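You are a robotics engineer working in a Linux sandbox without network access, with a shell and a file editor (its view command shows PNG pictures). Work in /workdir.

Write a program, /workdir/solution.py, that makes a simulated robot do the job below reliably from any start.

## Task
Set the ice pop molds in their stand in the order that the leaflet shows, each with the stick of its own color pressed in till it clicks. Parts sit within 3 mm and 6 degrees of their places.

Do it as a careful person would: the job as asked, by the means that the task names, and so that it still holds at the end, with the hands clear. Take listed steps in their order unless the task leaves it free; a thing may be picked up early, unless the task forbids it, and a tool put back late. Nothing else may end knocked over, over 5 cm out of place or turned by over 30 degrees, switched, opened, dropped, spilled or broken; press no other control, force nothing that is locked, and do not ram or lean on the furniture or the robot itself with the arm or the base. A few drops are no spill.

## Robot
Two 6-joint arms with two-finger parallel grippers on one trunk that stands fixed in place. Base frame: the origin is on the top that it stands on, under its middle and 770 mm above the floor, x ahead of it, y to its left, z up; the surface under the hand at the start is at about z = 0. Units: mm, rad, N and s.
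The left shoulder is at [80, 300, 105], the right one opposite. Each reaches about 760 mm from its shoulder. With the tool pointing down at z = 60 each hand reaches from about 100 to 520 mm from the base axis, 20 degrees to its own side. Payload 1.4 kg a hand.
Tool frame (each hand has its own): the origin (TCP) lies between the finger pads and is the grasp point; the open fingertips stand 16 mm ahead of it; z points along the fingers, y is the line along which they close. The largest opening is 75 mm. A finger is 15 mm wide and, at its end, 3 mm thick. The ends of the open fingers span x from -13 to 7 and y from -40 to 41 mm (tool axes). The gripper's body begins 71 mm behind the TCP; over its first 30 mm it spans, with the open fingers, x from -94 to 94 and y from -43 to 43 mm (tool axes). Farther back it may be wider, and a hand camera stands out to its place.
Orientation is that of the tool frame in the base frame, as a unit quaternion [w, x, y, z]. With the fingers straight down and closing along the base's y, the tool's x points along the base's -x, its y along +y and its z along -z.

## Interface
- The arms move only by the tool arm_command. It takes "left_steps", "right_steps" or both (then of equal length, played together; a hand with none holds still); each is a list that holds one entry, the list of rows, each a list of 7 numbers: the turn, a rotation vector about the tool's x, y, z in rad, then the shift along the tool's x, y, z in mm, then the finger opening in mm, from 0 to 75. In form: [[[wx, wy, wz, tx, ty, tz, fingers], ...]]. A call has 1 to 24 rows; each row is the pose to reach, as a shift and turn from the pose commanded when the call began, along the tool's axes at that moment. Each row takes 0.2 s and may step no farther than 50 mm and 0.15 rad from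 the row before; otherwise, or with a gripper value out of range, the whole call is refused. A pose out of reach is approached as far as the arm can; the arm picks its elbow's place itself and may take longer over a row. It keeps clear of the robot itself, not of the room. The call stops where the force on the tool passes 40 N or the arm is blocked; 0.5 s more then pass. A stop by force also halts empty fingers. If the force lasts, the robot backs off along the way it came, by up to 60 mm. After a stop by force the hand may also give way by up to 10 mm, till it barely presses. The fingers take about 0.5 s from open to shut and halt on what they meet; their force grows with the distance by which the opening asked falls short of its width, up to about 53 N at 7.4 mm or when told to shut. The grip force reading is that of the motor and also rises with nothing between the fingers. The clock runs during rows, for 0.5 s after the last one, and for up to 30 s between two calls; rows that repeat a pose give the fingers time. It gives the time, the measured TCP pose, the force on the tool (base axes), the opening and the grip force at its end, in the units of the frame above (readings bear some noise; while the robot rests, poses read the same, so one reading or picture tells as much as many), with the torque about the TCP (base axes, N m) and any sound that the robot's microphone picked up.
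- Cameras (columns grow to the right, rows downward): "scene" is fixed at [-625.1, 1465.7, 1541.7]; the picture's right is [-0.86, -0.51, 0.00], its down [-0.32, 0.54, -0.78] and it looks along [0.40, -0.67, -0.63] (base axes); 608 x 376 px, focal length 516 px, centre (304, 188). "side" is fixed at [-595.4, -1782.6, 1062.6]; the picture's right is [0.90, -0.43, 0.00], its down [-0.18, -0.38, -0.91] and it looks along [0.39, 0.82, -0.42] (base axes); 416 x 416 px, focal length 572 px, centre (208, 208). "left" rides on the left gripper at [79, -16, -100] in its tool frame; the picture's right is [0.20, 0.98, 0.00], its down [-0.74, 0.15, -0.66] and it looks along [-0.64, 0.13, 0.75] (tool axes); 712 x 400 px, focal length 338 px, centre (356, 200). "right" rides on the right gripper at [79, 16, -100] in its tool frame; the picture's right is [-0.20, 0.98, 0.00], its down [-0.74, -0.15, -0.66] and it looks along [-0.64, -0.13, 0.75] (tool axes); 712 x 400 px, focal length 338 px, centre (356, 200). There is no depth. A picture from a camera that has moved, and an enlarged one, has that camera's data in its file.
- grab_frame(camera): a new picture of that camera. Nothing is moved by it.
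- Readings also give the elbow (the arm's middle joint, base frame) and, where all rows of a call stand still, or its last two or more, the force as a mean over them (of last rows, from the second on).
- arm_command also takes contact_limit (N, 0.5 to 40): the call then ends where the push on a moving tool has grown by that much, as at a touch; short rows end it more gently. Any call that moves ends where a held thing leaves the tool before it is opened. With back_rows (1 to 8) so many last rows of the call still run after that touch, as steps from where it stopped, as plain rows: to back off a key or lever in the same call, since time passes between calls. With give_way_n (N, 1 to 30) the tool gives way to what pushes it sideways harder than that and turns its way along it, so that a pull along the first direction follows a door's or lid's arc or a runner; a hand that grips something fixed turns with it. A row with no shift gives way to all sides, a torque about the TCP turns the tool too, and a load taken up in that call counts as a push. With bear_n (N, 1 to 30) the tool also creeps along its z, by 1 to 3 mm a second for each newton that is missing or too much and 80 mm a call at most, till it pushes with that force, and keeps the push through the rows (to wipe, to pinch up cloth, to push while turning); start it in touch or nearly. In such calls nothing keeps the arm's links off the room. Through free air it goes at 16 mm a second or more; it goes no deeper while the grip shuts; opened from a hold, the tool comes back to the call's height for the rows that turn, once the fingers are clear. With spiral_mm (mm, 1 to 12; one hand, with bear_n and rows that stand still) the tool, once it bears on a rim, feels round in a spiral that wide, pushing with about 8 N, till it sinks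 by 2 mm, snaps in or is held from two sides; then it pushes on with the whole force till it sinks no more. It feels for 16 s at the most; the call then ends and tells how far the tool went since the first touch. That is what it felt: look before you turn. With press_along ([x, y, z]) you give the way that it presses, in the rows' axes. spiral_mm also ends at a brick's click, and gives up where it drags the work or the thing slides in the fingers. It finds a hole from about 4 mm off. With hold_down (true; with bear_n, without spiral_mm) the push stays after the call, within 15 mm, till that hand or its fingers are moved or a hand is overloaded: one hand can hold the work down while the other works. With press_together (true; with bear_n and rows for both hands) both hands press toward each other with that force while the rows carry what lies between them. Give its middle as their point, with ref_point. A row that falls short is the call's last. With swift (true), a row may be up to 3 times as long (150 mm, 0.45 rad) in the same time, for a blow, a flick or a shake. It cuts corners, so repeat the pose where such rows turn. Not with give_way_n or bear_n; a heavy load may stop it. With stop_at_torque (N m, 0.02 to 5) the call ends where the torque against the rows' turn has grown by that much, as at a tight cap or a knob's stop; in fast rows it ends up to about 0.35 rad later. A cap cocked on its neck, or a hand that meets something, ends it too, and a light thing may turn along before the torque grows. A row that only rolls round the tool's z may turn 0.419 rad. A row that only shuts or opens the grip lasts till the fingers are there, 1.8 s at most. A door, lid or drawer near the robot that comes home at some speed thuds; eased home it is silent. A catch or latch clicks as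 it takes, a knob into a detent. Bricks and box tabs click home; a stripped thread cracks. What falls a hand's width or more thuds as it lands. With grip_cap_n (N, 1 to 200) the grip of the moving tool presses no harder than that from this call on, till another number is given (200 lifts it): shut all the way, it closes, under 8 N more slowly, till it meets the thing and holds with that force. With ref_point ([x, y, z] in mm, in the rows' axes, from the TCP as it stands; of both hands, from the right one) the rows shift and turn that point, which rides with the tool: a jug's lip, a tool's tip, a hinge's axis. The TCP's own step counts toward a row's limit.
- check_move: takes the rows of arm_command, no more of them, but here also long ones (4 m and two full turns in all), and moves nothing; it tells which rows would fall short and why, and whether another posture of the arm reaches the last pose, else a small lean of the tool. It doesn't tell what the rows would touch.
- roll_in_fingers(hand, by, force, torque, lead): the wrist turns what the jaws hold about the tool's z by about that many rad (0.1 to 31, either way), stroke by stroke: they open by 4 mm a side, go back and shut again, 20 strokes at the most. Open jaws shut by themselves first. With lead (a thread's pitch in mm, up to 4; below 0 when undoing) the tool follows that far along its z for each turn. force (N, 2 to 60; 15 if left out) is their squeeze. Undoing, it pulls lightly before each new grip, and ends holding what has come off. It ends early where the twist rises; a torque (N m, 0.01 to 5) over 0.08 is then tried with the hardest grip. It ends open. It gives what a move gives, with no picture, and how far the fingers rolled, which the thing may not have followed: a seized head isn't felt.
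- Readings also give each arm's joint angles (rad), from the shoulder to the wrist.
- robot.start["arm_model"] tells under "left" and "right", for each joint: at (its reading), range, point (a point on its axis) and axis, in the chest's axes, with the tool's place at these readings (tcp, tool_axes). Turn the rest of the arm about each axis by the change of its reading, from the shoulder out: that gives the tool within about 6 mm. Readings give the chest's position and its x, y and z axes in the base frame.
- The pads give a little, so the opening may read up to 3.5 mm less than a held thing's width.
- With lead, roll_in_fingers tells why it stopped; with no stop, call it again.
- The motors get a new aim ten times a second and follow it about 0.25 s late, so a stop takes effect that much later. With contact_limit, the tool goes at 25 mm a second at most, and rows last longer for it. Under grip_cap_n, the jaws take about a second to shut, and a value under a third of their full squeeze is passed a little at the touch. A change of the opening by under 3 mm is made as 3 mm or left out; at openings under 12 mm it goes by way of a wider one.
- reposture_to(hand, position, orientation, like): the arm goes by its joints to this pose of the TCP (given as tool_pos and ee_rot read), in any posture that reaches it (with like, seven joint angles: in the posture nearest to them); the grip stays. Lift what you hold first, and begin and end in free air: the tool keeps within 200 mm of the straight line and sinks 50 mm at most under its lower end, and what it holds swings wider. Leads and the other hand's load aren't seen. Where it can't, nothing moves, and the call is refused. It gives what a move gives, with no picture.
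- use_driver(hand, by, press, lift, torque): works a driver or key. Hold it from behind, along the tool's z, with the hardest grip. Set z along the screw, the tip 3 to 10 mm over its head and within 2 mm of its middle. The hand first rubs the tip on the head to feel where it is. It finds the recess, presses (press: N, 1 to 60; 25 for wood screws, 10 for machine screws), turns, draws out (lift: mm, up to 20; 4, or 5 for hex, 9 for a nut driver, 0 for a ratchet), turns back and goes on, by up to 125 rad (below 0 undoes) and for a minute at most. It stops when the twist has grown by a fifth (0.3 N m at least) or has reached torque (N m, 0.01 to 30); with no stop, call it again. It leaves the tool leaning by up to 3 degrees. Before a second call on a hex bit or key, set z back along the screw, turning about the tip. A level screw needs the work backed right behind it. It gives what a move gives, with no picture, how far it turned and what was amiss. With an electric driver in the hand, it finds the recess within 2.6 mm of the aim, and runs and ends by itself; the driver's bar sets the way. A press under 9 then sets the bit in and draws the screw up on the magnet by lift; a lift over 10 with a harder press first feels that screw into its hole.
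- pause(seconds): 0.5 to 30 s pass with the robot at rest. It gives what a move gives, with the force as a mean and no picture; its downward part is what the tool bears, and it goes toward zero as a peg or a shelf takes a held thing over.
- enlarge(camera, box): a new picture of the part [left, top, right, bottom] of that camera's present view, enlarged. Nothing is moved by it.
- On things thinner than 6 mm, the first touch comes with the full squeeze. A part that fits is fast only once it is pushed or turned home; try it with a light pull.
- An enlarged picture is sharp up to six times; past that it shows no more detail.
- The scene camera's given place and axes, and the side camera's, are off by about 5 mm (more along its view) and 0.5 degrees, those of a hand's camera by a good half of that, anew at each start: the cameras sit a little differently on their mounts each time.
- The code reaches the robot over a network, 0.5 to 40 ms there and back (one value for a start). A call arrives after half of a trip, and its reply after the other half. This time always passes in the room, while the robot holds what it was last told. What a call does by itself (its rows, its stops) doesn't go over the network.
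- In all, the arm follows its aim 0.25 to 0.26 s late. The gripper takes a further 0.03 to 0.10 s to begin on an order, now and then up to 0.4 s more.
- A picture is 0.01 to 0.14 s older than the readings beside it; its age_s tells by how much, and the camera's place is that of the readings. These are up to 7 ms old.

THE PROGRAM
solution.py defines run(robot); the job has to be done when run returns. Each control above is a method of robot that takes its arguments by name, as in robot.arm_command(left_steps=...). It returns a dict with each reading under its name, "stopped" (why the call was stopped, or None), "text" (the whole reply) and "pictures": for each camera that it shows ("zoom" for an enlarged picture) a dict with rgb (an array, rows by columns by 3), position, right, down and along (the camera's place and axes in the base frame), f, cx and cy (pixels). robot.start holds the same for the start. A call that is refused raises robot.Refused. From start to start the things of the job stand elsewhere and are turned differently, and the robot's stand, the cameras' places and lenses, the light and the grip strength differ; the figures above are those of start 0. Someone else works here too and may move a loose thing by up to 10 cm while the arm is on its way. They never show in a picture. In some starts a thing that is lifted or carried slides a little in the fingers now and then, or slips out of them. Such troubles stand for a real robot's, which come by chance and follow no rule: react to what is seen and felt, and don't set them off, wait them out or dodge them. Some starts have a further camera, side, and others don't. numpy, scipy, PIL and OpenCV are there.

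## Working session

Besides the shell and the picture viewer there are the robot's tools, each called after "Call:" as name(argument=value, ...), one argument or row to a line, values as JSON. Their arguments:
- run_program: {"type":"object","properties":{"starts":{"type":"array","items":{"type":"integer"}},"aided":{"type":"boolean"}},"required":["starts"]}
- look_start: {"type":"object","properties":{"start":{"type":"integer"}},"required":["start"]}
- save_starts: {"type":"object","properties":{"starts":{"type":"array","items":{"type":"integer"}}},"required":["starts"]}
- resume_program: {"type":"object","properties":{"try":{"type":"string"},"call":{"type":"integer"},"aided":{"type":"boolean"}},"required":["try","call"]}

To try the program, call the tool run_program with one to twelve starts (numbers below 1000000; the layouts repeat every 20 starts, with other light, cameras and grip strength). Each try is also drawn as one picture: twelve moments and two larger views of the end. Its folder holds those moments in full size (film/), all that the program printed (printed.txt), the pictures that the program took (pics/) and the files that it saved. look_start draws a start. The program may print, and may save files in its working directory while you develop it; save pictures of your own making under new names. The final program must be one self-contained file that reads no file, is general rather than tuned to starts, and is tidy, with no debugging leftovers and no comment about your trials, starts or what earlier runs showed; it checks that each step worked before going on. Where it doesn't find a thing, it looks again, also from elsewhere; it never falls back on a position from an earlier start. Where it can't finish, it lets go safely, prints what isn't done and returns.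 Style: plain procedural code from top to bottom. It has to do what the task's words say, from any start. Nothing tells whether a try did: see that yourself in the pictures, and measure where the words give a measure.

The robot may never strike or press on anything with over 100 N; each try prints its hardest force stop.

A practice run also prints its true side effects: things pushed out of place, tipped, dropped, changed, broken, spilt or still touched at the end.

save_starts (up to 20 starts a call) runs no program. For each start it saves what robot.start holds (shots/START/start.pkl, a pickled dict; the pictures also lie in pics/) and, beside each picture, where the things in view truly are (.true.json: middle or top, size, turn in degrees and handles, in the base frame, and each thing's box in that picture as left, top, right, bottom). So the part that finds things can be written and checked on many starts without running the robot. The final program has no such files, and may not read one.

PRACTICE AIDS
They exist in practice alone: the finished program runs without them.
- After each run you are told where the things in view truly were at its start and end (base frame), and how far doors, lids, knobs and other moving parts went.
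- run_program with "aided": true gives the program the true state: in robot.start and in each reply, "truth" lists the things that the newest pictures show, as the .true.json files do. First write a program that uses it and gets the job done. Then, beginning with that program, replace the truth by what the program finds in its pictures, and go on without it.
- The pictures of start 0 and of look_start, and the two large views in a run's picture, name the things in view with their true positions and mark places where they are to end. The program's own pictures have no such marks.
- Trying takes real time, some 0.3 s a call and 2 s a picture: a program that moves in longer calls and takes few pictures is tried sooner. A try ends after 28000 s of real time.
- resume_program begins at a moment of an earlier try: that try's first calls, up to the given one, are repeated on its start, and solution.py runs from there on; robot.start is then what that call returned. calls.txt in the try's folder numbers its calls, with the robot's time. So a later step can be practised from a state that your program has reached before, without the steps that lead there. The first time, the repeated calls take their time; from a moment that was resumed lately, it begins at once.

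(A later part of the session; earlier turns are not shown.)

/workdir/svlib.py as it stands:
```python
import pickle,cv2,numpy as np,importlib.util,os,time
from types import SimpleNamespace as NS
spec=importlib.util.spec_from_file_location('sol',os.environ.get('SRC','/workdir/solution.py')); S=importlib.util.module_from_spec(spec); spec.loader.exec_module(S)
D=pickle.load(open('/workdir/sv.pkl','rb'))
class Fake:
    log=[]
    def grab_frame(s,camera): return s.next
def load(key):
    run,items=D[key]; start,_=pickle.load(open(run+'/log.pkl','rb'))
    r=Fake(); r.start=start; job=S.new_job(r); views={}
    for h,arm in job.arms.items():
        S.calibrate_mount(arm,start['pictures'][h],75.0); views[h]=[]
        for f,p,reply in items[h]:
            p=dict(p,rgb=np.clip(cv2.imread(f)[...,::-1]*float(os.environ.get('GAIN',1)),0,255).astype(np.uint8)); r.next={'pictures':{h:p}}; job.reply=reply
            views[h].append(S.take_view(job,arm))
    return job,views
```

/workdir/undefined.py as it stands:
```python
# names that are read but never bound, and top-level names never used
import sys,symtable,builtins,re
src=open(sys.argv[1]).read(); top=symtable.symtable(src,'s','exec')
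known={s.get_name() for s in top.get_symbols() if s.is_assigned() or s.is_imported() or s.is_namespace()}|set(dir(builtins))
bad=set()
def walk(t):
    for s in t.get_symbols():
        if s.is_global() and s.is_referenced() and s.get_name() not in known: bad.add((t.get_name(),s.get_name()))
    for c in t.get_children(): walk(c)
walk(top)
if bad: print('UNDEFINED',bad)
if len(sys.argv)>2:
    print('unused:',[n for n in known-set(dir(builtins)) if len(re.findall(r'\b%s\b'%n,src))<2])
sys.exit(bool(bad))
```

```bash
cd /workdir; export OMP_NUM_THREADS=1 OPENBLAS_NUM_THREADS=1
SRC=/workdir/dev_now.py python3 t45.py 0 6 95 96 75 | cut -c1-420 > /tmp/s0 & SRC=/workdir/dev_old.py python3 t45.py 0 6 95 96 75 5 65 | cut -c1-620 > /tmp/s1; wait;  SRC=/workdir/dev_now.py python3 t45.py 0 6 95 96 75| grep "^{" ; grep -v "^{" /tmp/s0 | head -24; echo; cat /tmp/s1
```

```text
{('green', 'mold'): [0.0, -1.5], ('purple', 'mold'): [-1.3, -1.7], ('orange', 'mold'): [-1.5, -1.7], ('red', 'mold'): [0.2, -0.5], ('teal', 'mold'): [-1.3, -0.6], ('blue', 'mold'): [0.5, 0.0], ('yellow', 'mold'): [-1.1, 0.2], ('pink', 'mold'): [-2.0, 0.6], ('red', 'stick'): [2.7, 1.7], ('pink', 'stick'): [2.2, 0.9], ('teal', 'stick'): [2.2, 0.3], ('blue', 'stick'): [2.7, 1.7], ('yellow', 'stick'): [2.4, -0.0], ('green', 'stick'): [-9.8, -0.8], ('orange', 'stick'): [0.7, 1.4], ('purple', 'stick'): [1.1, 0.3], 'stand': [2.1, -0.2]}
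{('green', 'mold'): [4.6, 0.4], ('purple', 'mold'): [5.5, 0.1], ('orange', 'mold'): [6.6, -0.3], ('red', 'mold'): [4.2, -0.7], ('teal', 'mold'): [6.1, -1.3], ('blue', 'mold'): [3.9, -2.1], ('yellow', 'mold'): [5.0, -2.2], ('pink', 'mold'): [5.6, -2.5], ('red', 'stick'): [-6.6, 3.4], ('pink', 'stick'): [-5.6, 2.7], ('teal', 'stick'): [-4.2, 1.8], ('blue', 'stick'): [-6.5, 1.2], ('yellow', 'stick'): [-3.6, 0.3], ('green', 'stick'): [-7.3, 0.4], ('orange', 'stick'): [-3.1, -0.1], ('purple', 'stick'): [-5.2, -0.8], 'stand': [0.6, -0.3]}
{('green', 'mold'): [2.9, -1.1], ('purple', 'mold'): [3.4, -1.2], ('orange', 'mold'): [3.8, -1.1], ('red', 'mold'): [2.9, -1.4], ('teal', 'mold'): [4.0, -1.6], ('blue', 'mold'): [3.1, -2.1], ('yellow', 'mold'): [3.4, -2.0], ('pink', 'mold'): [3.7, -1.7], ('red', 'stick'): [-2.8, 3.6], ('pink', 'stick'): [-2.8, 2.3], ('teal', 'stick'): [-2.2, 1.1], ('blue', 'stick'): [-3.5, 2.8], ('yellow', 'stick'): [-2.0, 0.3], ('green', 'stick'): [-4.7, 3.2], ('orange', 'stick'): [-6.6, 0.7], ('purple', 'stick'): [-3.5, -0.5], 'stand': [0.9, -1.2]}
{('green', 'mold'): [3.9, -0.2], ('purple', 'mold'): [4.6, -0.6], ('orange', 'mold'): [5.4, -0.9], ('red', 'mold'): [3.6, -0.9], ('teal', 'mold'): [5.1, -1.6], ('blue', 'mold'): [3.3, -1.8], ('yellow', 'mold'): [4.2, -2.1], ('pink', 'mold'): [4.7, -2.3], ('red', 'stick'): [-4.5, 3.4], ('pink', 'stick'): [-3.7, 2.7], ('teal', 'stick'): [-2.8, 1.7], ('blue', 'stick'): [-4.8, 2.0], ('yellow', 'stick'): [-2.7, 0.2], ('green', 'stick'): [-7.0, 1.0], ('orange', 'stick'): [-5.4, 0.7], ('purple', 'stick'): [-4.5, -0.6], 'stand': [0.8, -0.6]}
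6 s102.20 lock 0.92 count=318 maha=2.14 s102.00 lock 0.94 count=300 maha=5.29 missing [] err [-2.8  2.3] [9.8 1.7] 5 1
0 t36 found washed=False added=[('blue', 'mold')] fits={('blue', 'mold'): (((1.0), 49), ([388.5, 232.7]))}
0 t36 found washed=True added=[] fits={('red', 'stick'): (((0.18421052631578946), 38), ([479.2, 157.5])), ('yellow', 'stick'): (((0.16666666666666666), 18), ([498.1, 167.6])), ('green', 'stick'): (((0.125), 8), ([486.4, 156.3])), ('teal', 'stick'): (((0.23255813953488372), 43), ([517.6, 213.1]))}
0 t36 found washed=False added=[('red', 'mold'), ('yellow', 'mold'), ('green', 'mold'), ('pink', 'mold')] fits={('red', 'mold'): (((0.9714285714285714), 70), ([310.5, 230.6])), ('yellow', 'mold'): (((0.9863013698630136), 73), ([387.7, 306. ])), ('green', 'mold'): (((0.8545454545454545), 55), ([231.8, 229.4])), ('teal', 'mold'): (((1.0), 38), ([310. , 380.5])), ('purple', 'mold'): (((1.0), 23), ([231.7, 304.6])), ('pi
0 t36 found washed=True added=[] fits={('yellow', 'stick'): (((0.25), 16), ([398.5, 324.9])), ('teal', 'mold'): (((1.0), 38), ([309.9, 380.5])), ('purple', 'mold'): (((1.0), 23), ([231.8, 304.7]))}
0 t36 found washed=False added=[('teal', 'mold')] fits={('teal', 'mold'): (((0.9024390243902439), 82), ([309.3, 382.1]))}
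0 t36 found washed=True added=[] fits={('yellow', 'stick'): (((0.07142857142857142), 14), ([437. , 306.9])), ('teal', 'stick'): (((0.16129032258064516), 31), ([322.2, 404.6]))}
0 t36 found washed=False added=[('orange', 'mold'), ('purple', 'mold')] fits={('orange', 'mold'): (((0.9873417721518988), 79), ([230.6, 381.1])), ('purple', 'mold'): (((0.9743589743589743), 78), ([230.3, 306.1]))}
0 t36 found washed=True added=[] fits={('red', 'stick'): (None, ([344.4, 346.1])), ('yellow', 'stick'): (None, ([341.7, 315.7])), ('blue', 'stick'): (((0.21052631578947367), 19), ([379.9, 265.3])), ('pink', 'stick'): (((0.4444444444444444), 9), ([332.1, 355.3]))}
0 t36 found washed=True added=[] fits={('green', 'stick'): (((0.6363636363636364), 11), ([497. , 160.2])), ('blue', 'stick'): (((0.2857142857142857), 28), ([402.6, 254.2]))}
0 t36 found washed=False added=[] fits={('yellow', 'stick'): (((0.4583333333333333), 24), ([ 299.9, -192.9]))}
0 t36 found washed=True added=[] fits={('yellow', 'stick'): (((0.3333333333333333), 24), ([ 300. , -191.2]))}
0 t36 found washed=False added=[('purple', 'stick')] fits={('purple', 'stick'): (((0.8305084745762712), 59), ([ 391.6, -208.9]))}
0 t36 found washed=True added=[] fits={('teal', 'stick'): (((0.3), 20), ([444.6, -79.6]))}
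0 t36 found washed=False added=[('yellow', 'stick'), ('teal', 'stick')] fits={('yellow', 'stick'): (((0.8974358974358975), 39), ([ 315.7, -208.3])), ('green', 'stick'): (((0.5416666666666666), 48), ([ 387.7, -356.9])), ('teal', 'stick'): (((0.8490566037735849), 53), ([ 235.4, -207.9])), ('blue', 'stick'): (((1.0), 36), ([ 317. , -356.5])), ('pink', 'stick'): (((1.0), 23), ([ 237. , -281.9]))}
0 t36 found washed=True added=[('orange', 'stick'), ('green', 'stick')] fits={('orange', 'stick'): (((0.7777777777777778), 27), ([ 388.9, -283.3])), ('green', 'stick'): (((0.64), 50), ([ 378.9, -359.1])), ('teal', 'mold'): (((0.09375), 32), ([ 378.2, -338.1])), ('blue', 'stick'): (((1.0), 35), ([ 316.8, -356.3])), ('purple', 'mold'): (((0.0), 22), ([ 237.6, -270.6])), ('pink', 'stick'): (((1.0), 23), ([ 237. , -282.1
0 t36 found washed=False added=[('blue', 'stick')] fits={('green', 'stick'): (((0.4166666666666667), 36), ([ 393.3, -357.4])), ('blue', 'stick'): (((0.9354838709677419), 62), ([ 315. , -356.4]))}
0 t36 found washed=True added=[] fits={('teal', 'stick'): (((0.18518518518518517), 27), ([ 374.4, -350.6]))}
0 t36 found washed=False added=[('red', 'stick'), ('pink', 'stick')] fits={('red', 'stick'): (((0.9836065573770492), 61), ([ 235.8, -356.1])), ('green', 'stick'): (((0.5862068965517241), 29), ([ 389.4, -357.8])), ('pink', 'stick'): (((0.9166666666666666), 60), ([ 235.5, -281.8]))}
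0 t36 found washed=True added=[] fits={('blue', 'mold'): (((0.15789473684210525), 19), ([ 361.5, -420. ])), ('purple', 'mold'): (((0.0), 9), ([ 231.4, -282.7]))}
0 t36 found washed=False added=[] fits={('green', 'stick'): (((0.6888888888888889), 45), ([ 389.3, -356.9]))}
0 t36 found washed=True added=[] fits={('green', 'mold'): (((0.25925925925925924), 27), ([ 429., -352.])), ('teal', 'stick'): (((0.25), 16), ([ 392. , -344.3])), ('purple', 'mold'): (((0.3333333333333333), 18), ([ 429.2, -209.8])), ('pink', 'stick'): (((0.043478260869565216), 23), ([ 393.6, -264.2]))}
95 s81.95 lock 0.84 count=333 maha=0.91 s82.00 lock 0.91 count=260 maha=2.24 missing [] err [ 0.5 -7.3] [7.3 3.4] 6 1
0 t41 found washed=False added=[('blue', 'mold')] fits={('red', 'mold'): (((1.0), 23), ([319.6, 212.1])), ('blue', 'mold'): (((0.9861111111111112), 72), ([406.8, 214.9]))}

6 s102.20 lock 0.92 count=318 maha=2.13 s101.00 lock 0.94 count=300 maha=5.30 missing [] err [-1.7  2.3] [3.1 1.3] 5 1

{('green', 'mold'): [-1.0, -1.3], ('purple', 'mold'): [-2.5, -0.9], ('orange', 'mold'): [-3.1, -0.8], ('red', 'mold'): [-0.8, -0.1], ('teal', 'mold'): [-2.1, 0.3], ('blue', 'mold'): [-0.3, 0.2], ('yellow', 'mold'): [-1.4, 0.6], ('pink', 'mold'): [-2.1, 1.3], ('red', 'stick'): [2.2, 0.1], ('pink', 'stick'): [1.5, 0.1], ('teal', 'stick'): [0.7, -0.2], ('blue', 'stick'): [3.0, 0.4], ('yellow', 'stick'): [1.9, 0.2], ('green', 'stick'): [2.0, -0.4], ('orange', 'stick'): [0.3, 0.7], ('purple', 'stick'): [0.8, 0.1], 'stand': [0.8, -0.2]}
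95 s81.95 lock 0.84 count=333 maha=0.91 s60.60 lock 0.80 count=294 maha=2.36 missing [('pink', 'stick')] err [ 0.8 -7.3] [6.8 2.5] 5 1

{('green', 'mold'): [3.7, 0.7], ('purple', 'mold'): [4.6, 0.5], ('orange', 'mold'): [5.5, 0.1], ('red', 'mold'): [3.3, -0.3], ('teal', 'mold'): [5.1, -0.9], ('blue', 'mold'): [3.1, -1.6], ('yellow', 'mold'): [4.1, -1.7], ('pink', 'mold'): [4.7, -1.9], ('red', 'stick'): [-6.8, 2.5], ('teal', 'stick'): [-4.7, 2.2], ('blue', 'stick'): [-5.9, 0.6], ('yellow', 'stick'): [-3.2, 0.7], ('green', 'stick'): [-6.5, -0.3], ('orange', 'stick'): [-2.6, -0.1], ('purple', 'stick'): [-4.5, -0.6], 'stand': [-0.0, 0.1]}
96 s124.00 lock 0.98 count=321 maha=0.21 s45.40 lock 0.75 count=297 maha=3.71 missing [('pink', 'stick')] err [ 1.1 -2.5] [3.5 1.3] 6 1

{('green', 'mold'): [1.8, -0.6], ('purple', 'mold'): [2.2, -0.4], ('orange', 'mold'): [2.5, -0.1], ('red', 'mold'): [1.8, -0.6], ('teal', 'mold'): [2.6, -0.5], ('blue', 'mold'): [2.1, -1.2], ('yellow', 'mold'): [2.4, -1.0], ('pink', 'mold'): [2.8, -0.6], ('red', 'stick'): [-3.4, 1.3], ('teal', 'stick'): [-3.0, 1.0], ('blue', 'stick'): [-1.8, 1.1], ('yellow', 'stick'): [-1.6, 0.6], ('green', 'stick'): [-2.5, 0.7], ('orange', 'stick'): [-3.5, 0.9], ('purple', 'stick'): [-2.6, -0.0], 'stand': [0.2, -0.6]}
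75 s96.40 lock 0.89 count=331 maha=0.91 s76.00 lock 0.85 count=295 maha=1.40 missing [] err [ 0.3 -5.3] [6.6 3.2] 8 1

{('green', 'mold'): [3.8, -0.2], ('purple', 'mold'): [4.6, -0.5], ('orange', 'mold'): [5.3, -0.9], ('red', 'mold'): [3.5, -0.9], ('teal', 'mold'): [5.0, -1.5], ('blue', 'mold'): [3.3, -1.8], ('yellow', 'mold'): [4.1, -2.0], ('pink', 'mold'): [4.7, -2.2], ('red', 'stick'): [-4.6, 3.2], ('pink', 'stick'): [-3.9, 2.6], ('teal', 'stick'): [-2.9, 1.7], ('blue', 'stick'): [-4.4, 1.9], ('yellow', 'stick'): [-2.7, 0.2], ('green', 'stick'): [-6.6, 0.8], ('orange', 'stick'): [-5.4, 0.6], ('purple', 'stick'): [-4.5, -0.6], 'stand': [0.7, -0.6]}
5 s117.00 lock 0.97 count=314 maha=0.22 s97.00 lock 0.93 count=295 maha=1.83 missing [('pink', 'stick')] err [-0.8 -3.2] [5.4 2.2] 5 1

{('green', 'mold'): [2.4, 0.1], ('purple', 'mold'): [2.9, 0.0], ('orange', 'mold'): [3.6, 0.1], ('red', 'mold'): [2.5, -0.4], ('teal', 'mold'): [3.4, -0.3], ('blue', 'mold'): [2.4, -1.0], ('yellow', 'mold'): [2.8, -1.0], ('pink', 'mold'): [3.3, -0.8], ('red', 'stick'): [-4.0, 2.2], ('teal', 'stick'): [-3.5, 1.0], ('blue', 'stick'): [-3.7, 0.9], ('yellow', 'stick'): [-2.2, 0.1], ('green', 'stick'): [-5.4, 0.1], ('orange', 'stick'): [-0.9, -0.0], ('purple', 'stick'): [-3.7, -0.8], 'stand': [0.2, -0.3]}
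65 s128.80 lock 0.97 count=347 maha=0.18 s51.61 lock 0.79 count=276 maha=2.46 missing [] err [-1.3 -3. ] [5.5 1.8] 6 1

{('green', 'mold'): [2.6, -0.5], ('purple', 'mold'): [3.0, -0.2], ('orange', 'mold'): [3.6, -0.1], ('red', 'mold'): [2.7, -0.6], ('teal', 'mold'): [3.5, -0.4], ('blue', 'mold'): [2.8, -1.2], ('yellow', 'mold'): [3.0, -0.9], ('pink', 'mold'): [3.7, -0.7], ('red', 'stick'): [-3.2, 1.8], ('pink', 'stick'): [-2.9, 1.6], ('teal', 'stick'): [-3.1, 0.7], ('blue', 'stick'): [-3.0, 1.0], ('yellow', 'stick'): [-2.5, -0.4], ('green', 'stick'): [-5.5, 0.7], ('orange', 'stick'): [-1.5, 0.5], ('purple', 'stick'): [-3.4, -0.6], 'stand': [0.3, -0.7]}
```

```bash
cd /workdir; ls; wc -l src/*; cat build.sh mk.sh mkfinal.sh
```

```text
P.pkl
build.sh
calib.py
calib2.py
calib3.py
calls.py
colstat.py
core.py
core_v2.py
dbg.py
dbgsp.py
dev_now.py
dev_old.py
dev_v1.py
dev_v2.py
devhead.py
devtail.py
drop.py
e1.py
e2.py
e3.py
e4.py
ed.py
exp1.py
exp_head.py
fake.py
final_v1.py
final_v2.py
fing.py
fing2.py
fit_006_start1.pkl
fit_006_start6.pkl
fit_all.pkl
freeze.py
gen_poses.py
h1.pkl
harvest.py
jl.py
job8.pkl
jobA.pkl
jobB.pkl
job_start4.pkl
job_start6.pkl
kin.py
lab0.pkl
lab1.pkl
lib_motion.py
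mk.sh
mkdrop.sh
mkfake.sh
mkfinal.sh
mont.py
mp.py
pics
post1.py
post2.py
post3.py
post4.py
post5.py
post6.py
post7.py
post8.py
post9.py
r24.pkl
rep.py
runs
seq.py
shots
snap.py
snaps
solution.py
src
src_v1
src_v2
src_v3
src_v4
src_v4pre
src_v5
src_v6
src_v7
start0
stat1.py
stat2.py
stat3.py
stat4.py
stat5.py
stat6.py
stat7.py
summ.sh
sv.pkl
svlib.py
t1.py
t10.py
t11.py
t12.py
t13.py
t14.py
t15.py
t16.py
t17.py
t18.py
t19.py
t2.py
t20.py
t21.py
t22.py
t23.py
t24.py
t25.py
t26.py
t27.py
t28.py
t29.py
t3.py
t30.py
t31.py
t32.py
t33.py
t34.py
t35.py
t4.py
t40.py
t41.py
t42.py
t43.py
t44.py
t45.py
t46.py
t47.py
t48.py
t49.py
t5.py
t50.py
t51.py
t52.py
t53.py
u1.py
u2.py
u3.py
undefined.py
v
vis0.py
  143 src/1_base.py
  135 src/2_arm.py
  317 src/3_see.py
  391 src/4_map.py
  229 src/5_move.py
  201 src/6_survey.py
  572 src/7_handle.py
 1988 total
#!/bin/bash
# concatenates the parts into core.py
cd /workdir
python3 - <<'PY'
import glob
parts=[open(f).read().strip('\n') for f in sorted(glob.glob('src/[0-9]_*.py'))]
open('core.py','w').write('\n\n\n'.join(parts)+'\n')
PY
#!/bin/bash
cd /workdir; ./build.sh; cat core.py devhead.py devtail.py > solution.py; python3 -c "import solution" && python3 undefined.py solution.py
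#!/bin/bash
cd /workdir; ./build.sh; grep -v '^ *DBG(' core.py > solution.py; python3 -c "import solution" && python3 undefined.py solution.py x; grep -n "DBG\|tru(\|terr(\|fmt(" solution.py; awk 'length>100' solution.py; wc solution.py
```

```bash
cd /workdir; cat src/7_handle.py
```

```text
# ---------------------------------------------------------------- choosing a grip

# Tilts of the fingers against a part's axis.
TILTS = [*np.arange(10, 45, 2.5), *range(45, 121, 5), *range(-120, 10, 10)]
# Where on a part's axis it may be held, where that point lies between the pads, a cost, and tilts.
GRIP_POINTS = {
    "mold": [(-5, (-1.5, 0, 7), 0, TILTS), (-5, (0, 0, 12), 200, TILTS),
             (-40, (-1.5, 0, 7), 300, TILTS), (-3, (0, 0, 12), 350, range(-20, 41, 10)),
             (-72, (-1.5, 0, 7), 400, range(130, 231, 10))],
    "stick": [(-14, (-2, 0, 4), 0, TILTS), (-16, (0, 0, 9), 200, TILTS),
              (-20, (0, 0, 11), 300, TILTS), (-85, (0, 0, 7), 400, range(60, 301, 10))],
}
# Turns of the fingers against the part's wide side, and their costs.
ASKEW = {"mold": {0: 0, 90: 30}, "stick": {0: 0, 15: 7, -15: 7, 25: 13, -25: 13, 90: 40}}
# Ways into a seat, the best first: height of letting go, joint room, the part's turns and leans.
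ENTRIES = {
    "mold": [(8, 0.05, [0], [0]), (30, 0.05, [0], [0])],
    "stick": [(8, 0.3, [0], [0]), (8, 0.18, [0], [0]), (8, 0.05, [0], [0]),
              (30, 0.1, [0, 30, -30, 60, -60, 90], [0, 12, -12])],
}
MOUTH = {"mold": COLLAR, "stick": TRAY}
INSIDE = 46  # A stick this near its seat sticks in its mold, and would lift it.
HALF_TURN = np.diag([-1.0, -1.0, 1.0, 1.0])


def seat_of(job, name):
    """Where a part belongs."""
    seat = job.things["stand"] @ shift(*(HOLES[job.order.index(name[0])] + COLLAR * UP))
    if name[1] == "stick":
        mold = job.things.get(twin_of(name), seat)
        seat = (mold if mold[:3, 0] @ seat[:3, 0] > 0 else mold @ HALF_TURN) @ shift(0, 0, TRAY)
    return seat


def remember_seated(job, name):
    if name[1] == "mold":
        remember_on(job, name, seat_of(job, name), "stand", spread_of(0.4, 0.1, 0.2, 0.7))
    else:
        remember_on(job, name, seat_of(job, name), twin_of(name), spread_of(0.7, 0.5, 0.7, 1.5))


def in_seat(job, name, frame, up, across):
    """Whether a part at this pose stands no farther than that from its seat."""
    offset = inverse(seat_of(job, name)) @ frame
    return offset[2, 3] < up and np.linalg.norm(offset[:2, 3]) < across and lean_of(offset) < 30


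def grips(kind):
    """Ways to hold a part, the best first: tool poses in its frame, and the width held."""
    found = []
    for height, pad, base_cost, tilts in GRIP_POINTS[kind]:
        girth = PART_SKINS[kind][np.abs(PART_SKINS[kind][:, 2] - height) < 7]
        for askew, cost in ASKEW[kind].items():
            for tilt in tilts:
                plain = askew % 90 == 0 and tilt % 10 == 0
                for heading in (askew, askew + 180) if plain or not base_cost else ():
                    rotation = pointing((0, 0, 0), heading, tilt)[:3, :3]
                    found.append(SimpleNamespace(
                        kind=kind, pose=pose(rotation, height * UP - rotation @ pad), plain=plain,
                        width=np.ptp(girth @ rotation[:, 1]),
                        cost=base_cost + cost + max(tilt - 20, min(80 - 4 * tilt, 70 - tilt / 2))))
    return sorted(found, key=lambda grip: grip.cost)


def has_room(job, arm, tool, opening, ignored, room, floor=MAT_Z):
    """Whether the hand, opened this far, fits at a pose and the arm gets there."""
    if any(np.abs(gap(tool, other) * [1, 1, 1, 80, 80, 80]).max() < 12 for other in job.blocked):
        return False
    return (tool[2, 2] < 0.1 and carried(tool, BODY_SKIN)[:, 2].min() > MAT_Z + 3
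            and clearance(job, carried(tool, hand_points(opening)), ignored, floor) > 2
            and reach(arm, tool, room) is not None)


def hover(tool):
    return shift(0, 0, 36) @ tool @ shift(0, 0, -14)


def fits_at(job, arm, grip, frame, ignored=None, room=0.05):
    """Whether a grip can be taken on a part at this pose, which may lie off the mat."""
    tool = frame @ grip.pose
    floor = np.clip(carried(frame, PART_SKINS[grip.kind])[:, 2].min(), 0, MAT_Z) - 1
    return all(has_room(job, arm, goal, grip.width + 20, ignored, room, floor)
               for goal in (tool, hover(tool)))


def agreed_at(job, arm, grip, frame):
    tool = frame @ grip.pose
    return robot_agrees(job, arm, raised(arm, tool, tool[2, 3] + 90), shift(0, 0, -8) @ tool)


def seating_turn(job, name, arm, grip, height, room, spins, leans):
    """A turn of the part about its seat's mouth with which this grip can enter, or None."""
    inside = in_seat(job, name, job.things[name], INSIDE, 15)
    for lean, spin, half in product(leans, spins, (0, 180)):
        flip = turned_about(pose(turn((spin + half) * DEG * UP)), -MOUTH[name[1]] * UP,
                            turn(spin * DEG * UP)[:, 1] * lean * DEG)
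        frame = seat_of(job, name) @ flip @ shift(0, 0, height)
        if inside and frame[:3, 0] @ job.things[name][:3, 0] < 0:
            continue
        if has_room(job, arm, frame @ grip.pose, grip.width + 9, name, room) and agreed_at(
                job, arm, grip, frame):
            return flip
    return None


def plan_seating(job, name):
    """An arm and a grip that suit the part both where it is and at its seat, or None."""
    frame = job.things[name]
    holds = [(arm, grip) for grip in grips(name[1]) for arm in nearest_arms(job, frame[:3, 3])]
    for entry in ENTRIES[name[1]]:
        for arm, grip in list(holds):
            if not fits_at(job, arm, grip, frame):
                holds = [hold for hold in holds if hold[0] is not arm or hold[1] is not grip]
                continue
            flip = seating_turn(job, name, arm, grip, *entry)
            if flip is not None and agreed_at(job, arm, grip, frame):
                return arm, grip, flip, entry[0]
    return None


def resting_poses(job, name):
    """Poses in which a part could be put down on the mat beside the stand, clear of all else."""
    points = PART_SKINS[name[1]]
    spots = [(-110, y, 0) for y in range(-130, 171, 60)]
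    spots += [(x, y, 0) for x in (-100, -35, 30) for y in (230, 290, 350)]
    spots = sorted(carried(job.things["stand"], spots),
                   key=lambda spot: np.linalg.norm(spot - job.things[name][:3, 3]))
    rests = []
    for attitude in RESTING[name[1]][:3]:
        for spot in spots:
            for heading in np.arange(0, 360, 30) * DEG:
                rotation = turn(heading * UP) @ turn(np.array(attitude) * DEG)
                frame = pose(rotation, spot - rotation @ MIDDLE)
                frame[2, 3] += MAT_Z - carried(frame, points)[:, 2].min()
                if clearance(job, carried(shift(0, 0, 12) @ frame, points), name) > 10:
                    rests.append(frame)
    return rests


def first_match(job, name, holds, frames):
    """The first of these holds and part poses that suit each other, or None."""
    for frame, (arm, grip) in product(frames, holds):
        for target in (frame, frame @ HALF_TURN):
            if fits_at(job, arm, grip, target, name, 0.12) and agreed_at(job, arm, grip, target):
                return arm, grip, target
    return None


def plan_turning(job, name):
    """An arm, a grip and a pose to put the part down in, from which it is seated sooner."""
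    frame, rests = job.things[name], resting_poses(job, name)
    holds = [(arm, grip) for grip in grips(name[1]) if grip.plain
             for arm in nearest_arms(job, frame[:3, 3])]
    now = [hold for hold in holds if fits_at(job, *hold, frame) and agreed_at(job, *hold, frame)]
    later = [hold for hold in holds
             if now and seating_turn(job, name, *hold, *ENTRIES[name[1]][-1]) is not None]
    for moves_left in (2, 1, 0):
        useful = []
        for rest in rests if later else ():
            if first_match(job, name, later, [rest]):
                plan = first_match(job, name, now, [rest])
                if plan:
                    return plan
                useful.append(rest)
        useful = useful[::len(useful) // 12 + 1] if moves_left else []
        later = [hold for hold in holds if first_match(job, name, [hold], useful)]
    job.stuck.add(name)
    raise Trouble("no grip suits it")


# ---------------------------------------------------------------- taking and placing parts

SQUEEZE = {"mold": 18, "stick": 200}
STIFFNESS = np.array([80.0, 80, 80, 10, 10, 10])  # N m per rad


def check_part(job, arm, name):
    view = look(job, arm)
    DBG(job, arm, 'check', view=view, seen=view.seen.get(name), err=terr(job, name))
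    share, count = view.seen.get(name, (0, 0))
    before = {other: frame[:3, 3] for other, frame in job.things.items()}
    if count > 12 and share < 0.35:
        forget(job, name)
    update_parts(job, arm, view)
    if any(other not in job.things or np.linalg.norm(job.things[other][:3, 3] - place) > 6
           for other, place in before.items()):
        raise Trouble("something is not where it was")


def pick(job, arm, name, grip):
    def goal():
        return job.things[name] @ grip.pose

    take_turn(job, arm)
    arm.opening = grip.width + 20
    travel(job, arm, raised(arm, hover(goal())))
    check_part(job, arm, name)
    went = move(job, arm, shift(0, 0, 25) @ goal(), goal(), step=15)
    if not went or np.linalg.norm(gap(tool_now(job, arm), goal())[:3]) > 11:
        job.blocked.append(goal())
        forget(job, name)
        raise Trouble("the hand was stopped")
    check_part(job, arm, name)
    settle(job, arm, goal(), 1.2)
    set_fingers(job, arm, 0, grip_cap_n=SQUEEZE[name[1]])
    frame = job.things[name]
    forget(job, name)
    if abs(finger_gap(job, arm) - grip.width) > 4.5:
        set_fingers(job, arm, grip.width + 20)
        raise Trouble("the fingers missed it")
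    arm.held = SimpleNamespace(name=name, width=grip.width, source=frame, snaps=job.snaps,
                               pose=inverse(tool_now(job, arm)) @ frame, flip=np.eye(4))


def lift(job, arm, height):
    if not move(job, arm, raised(arm, shift(0, 0, height) @ tool_now(job, arm)), step=14):
        raise Trouble("the lift was stopped")


def let_go(job, arm, extra):
    """Open by extra and draw the hand straight up."""
    held, arm.held = arm.held, None
    job.last_seen[held.name] = carried(tool_now(job, arm) @ held.pose, MIDDLE)
    set_fingers(job, arm, held.width + extra)
    lift(job, arm, 42)


def put_down(job, arm, target):
    """Set the held part down; if it meets an edge on the way, try a little to the side."""
    goal = target @ inverse(arm.held.pose)
    travel(job, arm, raised(arm, shift(0, 0, 42) @ goal))
    for aside in (0, 1.5, -1.5, 3, -3):
        aim = shift(*(aside * target[:3, 0])) @ goal
        settle(job, arm, raised(arm, shift(0, 0, 38) @ aim))
        move(job, arm, shift(0, 0, 2) @ aim, step=10)
        DBG(job, arm, 'put', aside=aside, left=tool_now(job, arm)[2, 3] - goal[2, 3])
        if tool_now(job, arm)[2, 3] < goal[2, 3] + 14:
            break
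    let_go(job, arm, 15)


def look_at_load(job, arm):
    """See whether the part has slid in the fingers, and update the map from the same picture."""
    view, held = take_view(job, arm), arm.held
    mold = held.name[0], "mold"
    twin = part_hulls(view, view.camera, mold, job.things[mold]) if mold in job.things else ()
    from_hand = [altered(view, camera=view.mount)]

    def edges_in(view, frame, span):
        return part_edges(job, view, view.camera, held.name, frame, span, view.fingers, twin, True)

    share = fit_body(from_hand, held.pose, spread_of(0.4, 0.4, 0.3, 0.3), edges_in, (4, 3, 3))[0]
    best = max(share + 0.1, 0.6), held.pose
    slid = np.diag(np.array([3, 0.7, 3, DEG, 5 * DEG, DEG]) ** 2)
    slid[3:, 3:] += np.outer(held.pose[:3, 2], held.pose[:3, 2]) * (4 * DEG) ** 2
    for swing in (0, -12, 12, -25, 25):
        if best[0] < 0.9:
            start = turned_about(held.pose, 5 * UP, (0, swing * DEG, 0))
            fit = fit_body(from_hand, start, slid, edges_in, WIDE[2:])
            best = max(best, fit, key=lambda fit: fit[0])
    DBG(job, arm, 'held', view=view, tight=share, best=best[0], change=gap(held.pose, best[1]) * [1, 1, 1, 57, 57, 57])
    held.pose = best[1]
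    paint(view.hidden, part_hulls(view, view.mount, held.name, held.pose, True), 4)
    track(job, arm, view)
    DBG(job, arm, 'inhand', err=terr(job, held.name, arm), stand=view.seen.get('stand'), mold=view.seen.get(mold), support=stand_support(job, view))
    return view


def check_stand(job, arm, view):
    """Make sure that the stand, and the mold that a stick is to enter, are where they were."""
    mold = arm.held.name[0], "mold"
    share, count = view.seen.get(mold, (0, 0))
    if stand_missed(job, view):
        job.stand_moved = True
        raise Trouble("the stand is not where it was")
    if count > 12 and share < 0.1:
        forget(job, mold)
        raise Trouble("its mold is gone")


def over_seat(job, arm, height, twist=0):
    """The tool pose that holds the part this far above its seat, leaned about the mouth."""
    seat = seat_of(job, arm.held.name) @ arm.held.flip @ pose(turn(twist * DEG * UP))
    mouth = carried(seat, (0, 0, -MOUTH[arm.held.name[1]]))
    goal = lean_to_reach(arm, seat @ shift(0, 0, height) @ inverse(arm.held.pose), mouth, 24)
    if goal is None:
        raise Trouble("its seat is out of reach")
    return goal


def height_over_seat(job, arm):
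    return (inverse(seat_of(job, arm.held.name)) @ tool_now(job, arm) @ arm.held.pose)[2, 3]


def enter_seat(job, arm, last, enough):
    """Carry the part over its seat and lower it to last above it, or at least to enough."""
    kind = arm.held.name[1]
    depth = LENGTH[kind] - MOUTH[kind]
    for _ in range(4):
        travel(job, arm, raised(arm, backed(over_seat(job, arm, depth + 24), 45)))
        check_stand(job, arm, look_at_load(job, arm))
        travel(job, arm, over_seat(job, arm, depth + 20))
        settle(job, arm, over_seat(job, arm, depth + 6), 1.2)
        move(job, arm, over_seat(job, arm, depth - 14), step=12)
        DBG(job, arm, 'entered', h=height_over_seat(job, arm) - depth, err=terr(job, arm.held.name, arm))
        if height_over_seat(job, arm) < depth - 4:
            move(job, arm, *[over_seat(job, arm, height)
                             for height in np.linspace(depth - 24, last, 5)], step=12)
        DBG(job, arm, 'lowered', h=height_over_seat(job, arm), err=terr(job, arm.held.name, arm))
        if height_over_seat(job, arm) > last + 4:
            relax(job, arm)
        if height_over_seat(job, arm) < enough:
            return
        lift(job, arm, depth + 24 - height_over_seat(job, arm))
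    raise Trouble("it does not go in")


def bearing(job, arm, height, force, twist=0):
    """Joint aims that push the stick down: each soft joint is aimed beyond by what it will give."""
    angles = reach(arm, over_seat(job, arm, height, twist))
    tool, axes, points = chain(arm, angles)
    spot = carried(tool @ arm.held.pose, (0, 0, -TRAY))
    return angles + np.cross(axes, spot - points) @ -UP * force / 1000 / STIFFNESS


def clicked(job, arm):
    """Whether a click was heard since the held stick has been down at its seat."""
    if height_over_seat(job, arm) > 14:
        arm.held.snaps = job.snaps
    return job.snaps > arm.held.snaps


def press(job, arm, force):
    """Push the stick on by up to 10 mm and, once down, twist it to and fro; gives the way made."""
    height = max(height_over_seat(job, arm), 0)
    first, last = bearing(job, arm, height, 0), bearing(job, arm, max(height - 10, 0), force)
    went = run_path(job, arm, [*np.linspace(first, last, 8), last])
    DBG(job, arm, 'press %d 0' % force, h0=height, h=height_over_seat(job, arm), F=job.reply[arm.hand + '_force'], heard=job.reply.get('heard'), stop=job.reply['stopped'], truth=tru(job.reply, arm.held.name))
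    for twist in (2, 4, 1, -2, -4, -1) if height < 3 and force > 20 else ():
        if went and not clicked(job, arm):
            went = run_path(job, arm, [bearing(job, arm, 0, force, twist)], arm.aim)
            DBG(job, arm, 'press %d %d' % (force, twist), h=height_over_seat(job, arm), F=job.reply[arm.hand + '_force'], heard=job.reply.get('heard'), stop=job.reply['stopped'], truth=tru(job.reply, arm.held.name))
            if went and clicked(job, arm):
                run_path(job, arm, [bearing(job, arm, 0, force / 2)], arm.aim)
    relax(job, arm)
    return height - max(height_over_seat(job, arm), 0)


def centre_plug(job, arm):
    """If the stick's plug is just over its mold's mouth, or caught on the rim, guide it in."""
    offset = inverse(seat_of(job, arm.held.name)) @ tool_now(job, arm) @ arm.held.pose
    aside = np.linalg.norm(carried(offset, -TRAY * UP)[:2])
    if offset[2, 3] < 13 and (offset[2, 3] > 5 or aside > 4.5):
        DBG(job, arm, 'centre', h=offset[2, 3], aside=aside)
        settle(job, arm, over_seat(job, arm, 8))
        move(job, arm, over_seat(job, arm, 0), step=5)
        relax(job, arm)


def press_till_click(job, arm, strongest):
    force = 10
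    for _ in range(16):
        if not clicked(job, arm):
            centre_plug(job, arm)
        if clicked(job, arm) or force > strongest:
            break
        low = height_over_seat(job, arm) < 3
        way = press(job, arm, force)
        if low or (way < 4 and height_over_seat(job, arm) > 3):
            force += 6
    if not clicked(job, arm):
        raise Trouble("it does not click")


def check_seat(job, arm, name):
    """See from close by, and if need be from farther back, that the part is at its seat."""
    remember_seated(job, name)
    for back in (0, 30, 30):
        if back:
            travel(job, arm, raised(arm, backed(tool_now(job, arm), back)))
        view = look(job, arm)
        DBG(job, arm, 'seated', view=view, seen=view.seen.get(name), err=terr(job, name))
        if confirmed(view, name, 15):
            job.done.add(name)
            return
    forget(job, name)
    raise Trouble("it is not seen at its seat")


def seat_part(job, name, attempt):
    """Bring a part to its seat or, if no grip suits that yet, into a better pose."""
    plan = plan_seating(job, name)
    if plan is None:
        arm, grip, target = plan_turning(job, name)
        DBG(job, arm, '!! turning %s %s' % name, hand=arm.hand, tilt=180 - lean_of(grip.pose), cost=grip.cost, target=fmt(target), tool=fmt(target @ grip.pose))
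        pick(job, arm, name, grip)
        lift(job, arm, 42)
        put_down(job, arm, target)
        return
    arm, grip, flip, height = plan
    DBG(job, arm, '== %s %s' % name, hand=arm.hand, tilt=180 - lean_of(grip.pose), askew=yaw(grip.pose), width=grip.width, height=height, flip=yaw(flip), cost=grip.cost)
    pick(job, arm, name, grip)
    arm.held.flip, source = flip, arm.held.source
    if name[1] == "mold" or not in_seat(job, name, source, INSIDE, 15):
        lift(job, arm, 42)
        enter_seat(job, arm, height, height + 7 if name[1] == "mold" else INSIDE)
    if name[1] == "mold":
        let_go(job, arm, 9)
        check_seat(job, arm, name)
    elif height > 8 or lean_of(source) > 30:
        let_go(job, arm, 20)
    else:
        press_till_click(job, arm, 28 + 6 * min(attempt, 2))
        job.clicked.add(name)
        let_go(job, arm, 20)
        check_seat(job, arm, name)


# ---------------------------------------------------------------- the job

def put_back(job, arm):
    """Put the held part where it came from or, failing that, on whatever lies under it."""
    if lean_of(arm.held.source) > 30:
        job.blocked.append(arm.held.source @ inverse(arm.held.pose))
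    try:
        put_down(job, arm, arm.held.source)
    except Trouble:
        if arm.held is not None:
            goal = tool_now(job, arm)
            while (clearance(job, carried(goal, load_points(arm))) > 3
                   and solve_joints(arm, shift(0, 0, -2) @ goal, arm.errors) is not None):
                goal = shift(0, 0, -2) @ goal
            move(job, arm, goal, step=10)
            let_go(job, arm, 15)


def get_clear(job):
    """After trouble, put back what a hand still holds, unless that is in its seat, and go up."""
    for arm in job.arms.values():
        if not arm.parked:
            relax(job, arm)
            if arm.held is not None:
                frame = tool_now(job, arm) @ arm.held.pose
                if "stand" in job.things and in_seat(job, arm.held.name, frame, 50, 25):
                    let_go(job, arm, 15)
                else:
                    put_back(job, arm)
            if tool_now(job, arm)[2, 3] < 180:
                lift(job, arm, 180 - tool_now(job, arm)[2, 3])
            set_fingers(job, arm, 75)


def attempted(step, job, *details):
    """Run a step; if it or a fit in it fails, bring the hands to safety and give False."""
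    try:
        step(job, *details)
        return True
    except (Trouble, ValueError, cv2.error) as trouble:
        DBG(job, None, '!! %s %s: %r' % (step.__name__, details[:1] if details and isinstance(details[0], tuple) else '', trouble), stop=str(job.reply['stopped'])[:70], truth=details and isinstance(details[0], tuple) and tru(job.reply, details[0]))
        if details and details[0] in NAMES:
            job.troubles[details[0]] = trouble
        if step is not get_clear:
            attempted(get_clear, job)
        return False


def wake(job, arm):
    """Raise a hand and find its camera's place, if need be before other backgrounds."""
    picture = job.robot.start["pictures"][arm.hand]
    for x in (380, 300, 220):
        known = calibrate_mount(arm, picture, finger_gap(job, arm))
        move(job, arm, pointing((x, 300 * arm.side, 195), 0, 25))
        if known:
            break
        picture = job.robot.grab_frame(camera=arm.hand)["pictures"][arm.hand]
    arm.parked = True


def prepare(job):
    """Map the table and read the leaflet."""
    for arm in job.arms.values():
        attempted(wake, job, arm)
    if attempted(map_table, job) and job.readings:
        job.order = list(max(set(job.readings), key=job.readings.count))


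def inspect(job):
    """Look at the stand from both sides: it may have been moved, or parts may be gone from it."""
    views = []
    if job.stand_moved and "stand" in job.things:
        remember_stand(job, job.things["stand"])
    for arm in job.arms.values():
        take_turn(job, arm)
        travel(job, arm, raised(arm, pointing((255, arm.side * 70, 225), arm.side * -20, 25)))
        views.append(look(job, arm))
        DBG(job, arm, 'inspect', view=views[-1], support=stand_support(job, views[-1]), low={n: v for n, v in views[-1].seen.items() if v[0] < 0.55})
    job.stand_moved = "stand" not in job.things or any(stand_missed(job, view) for view in views)
    if job.stand_moved:
        map_table(job)
        return
    for name in list(job.done):
        gone = any(missed(view, name) for view in views) and not any(
            confirmed(view, name, 15) for view in views)
        if gone and (name[1] == "stick" or not near_twin(job, name)):
            DBG(job, None, '!! gone %s %s' % name)
            forget(job, name)


def complete_map(job, name):
    """Look for the things that are off the map, since they may be in the way."""
    if job.stand_moved and not attempted(inspect, job):
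        return
    for other in [name] + [other for other in NAMES[1:] if other not in job.lost]:
        if other not in job.things and not attempted(search, job, other):
            job.lost.add(other)


def is_due(job, name):
    return name not in job.done and (name[1] == "mold" or twin_of(name) in job.done)


def do_part(job, name):
    """Try till a part is in its seat; give up for now if it isn't found or can't be held."""
    job.stuck.discard(name)
    for attempt in range(8):
        if is_due(job, name) and name not in job.stuck:
            complete_map(job, name)
        if job.stand_moved or name not in job.things or name in job.stuck or not is_due(job, name):
            return
        needs_click = name[1] == "stick" and name not in job.clicked
        if not needs_click and in_seat(job, name, job.things[name], 4, 4):
            remember_seated(job, name)
            job.done.add(name)
        else:
            attempted(seat_part, job, name, attempt)


def do_parts(job, names):
    """Seat the parts in this order, and leave out those that fail."""
    failed = set()
    for _ in range(2 * len(names)):
        due = [name for name in names if is_due(job, name) and name not in failed]
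        if due and "stand" in job.things:
            do_part(job, due[0])
            if is_due(job, due[0]):
                failed.add(due[0])


def report(job):
    undone = [name for name in NAMES[1:] if name not in job.done]
    if not job.order:
        print("Nothing is done: the stand or the leaflet's plan was not found.")
    elif not undone:
        print("All molds stand in the leaflet's order, and every stick has clicked.")
    for name in undone if job.order else ():
        reason = f": {job.troubles[name]}" if name in job.troubles else ""
        print(f"Not done: the {name[0]} {name[1]}{reason}.")


def run(robot):
    job = new_job(robot)
    prepare(job)
    if job.order:
        molds = [(colour, "mold") for colour in job.order]
        sticks = [(colour, "stick") for colour in job.order]
        do_parts(job, molds)
        do_parts(job, molds + sticks)
        attempted(inspect, job)
        do_parts(job, molds + sticks)
    for arm in job.arms.values():
        attempted(park, job, arm)
    report(job)
```

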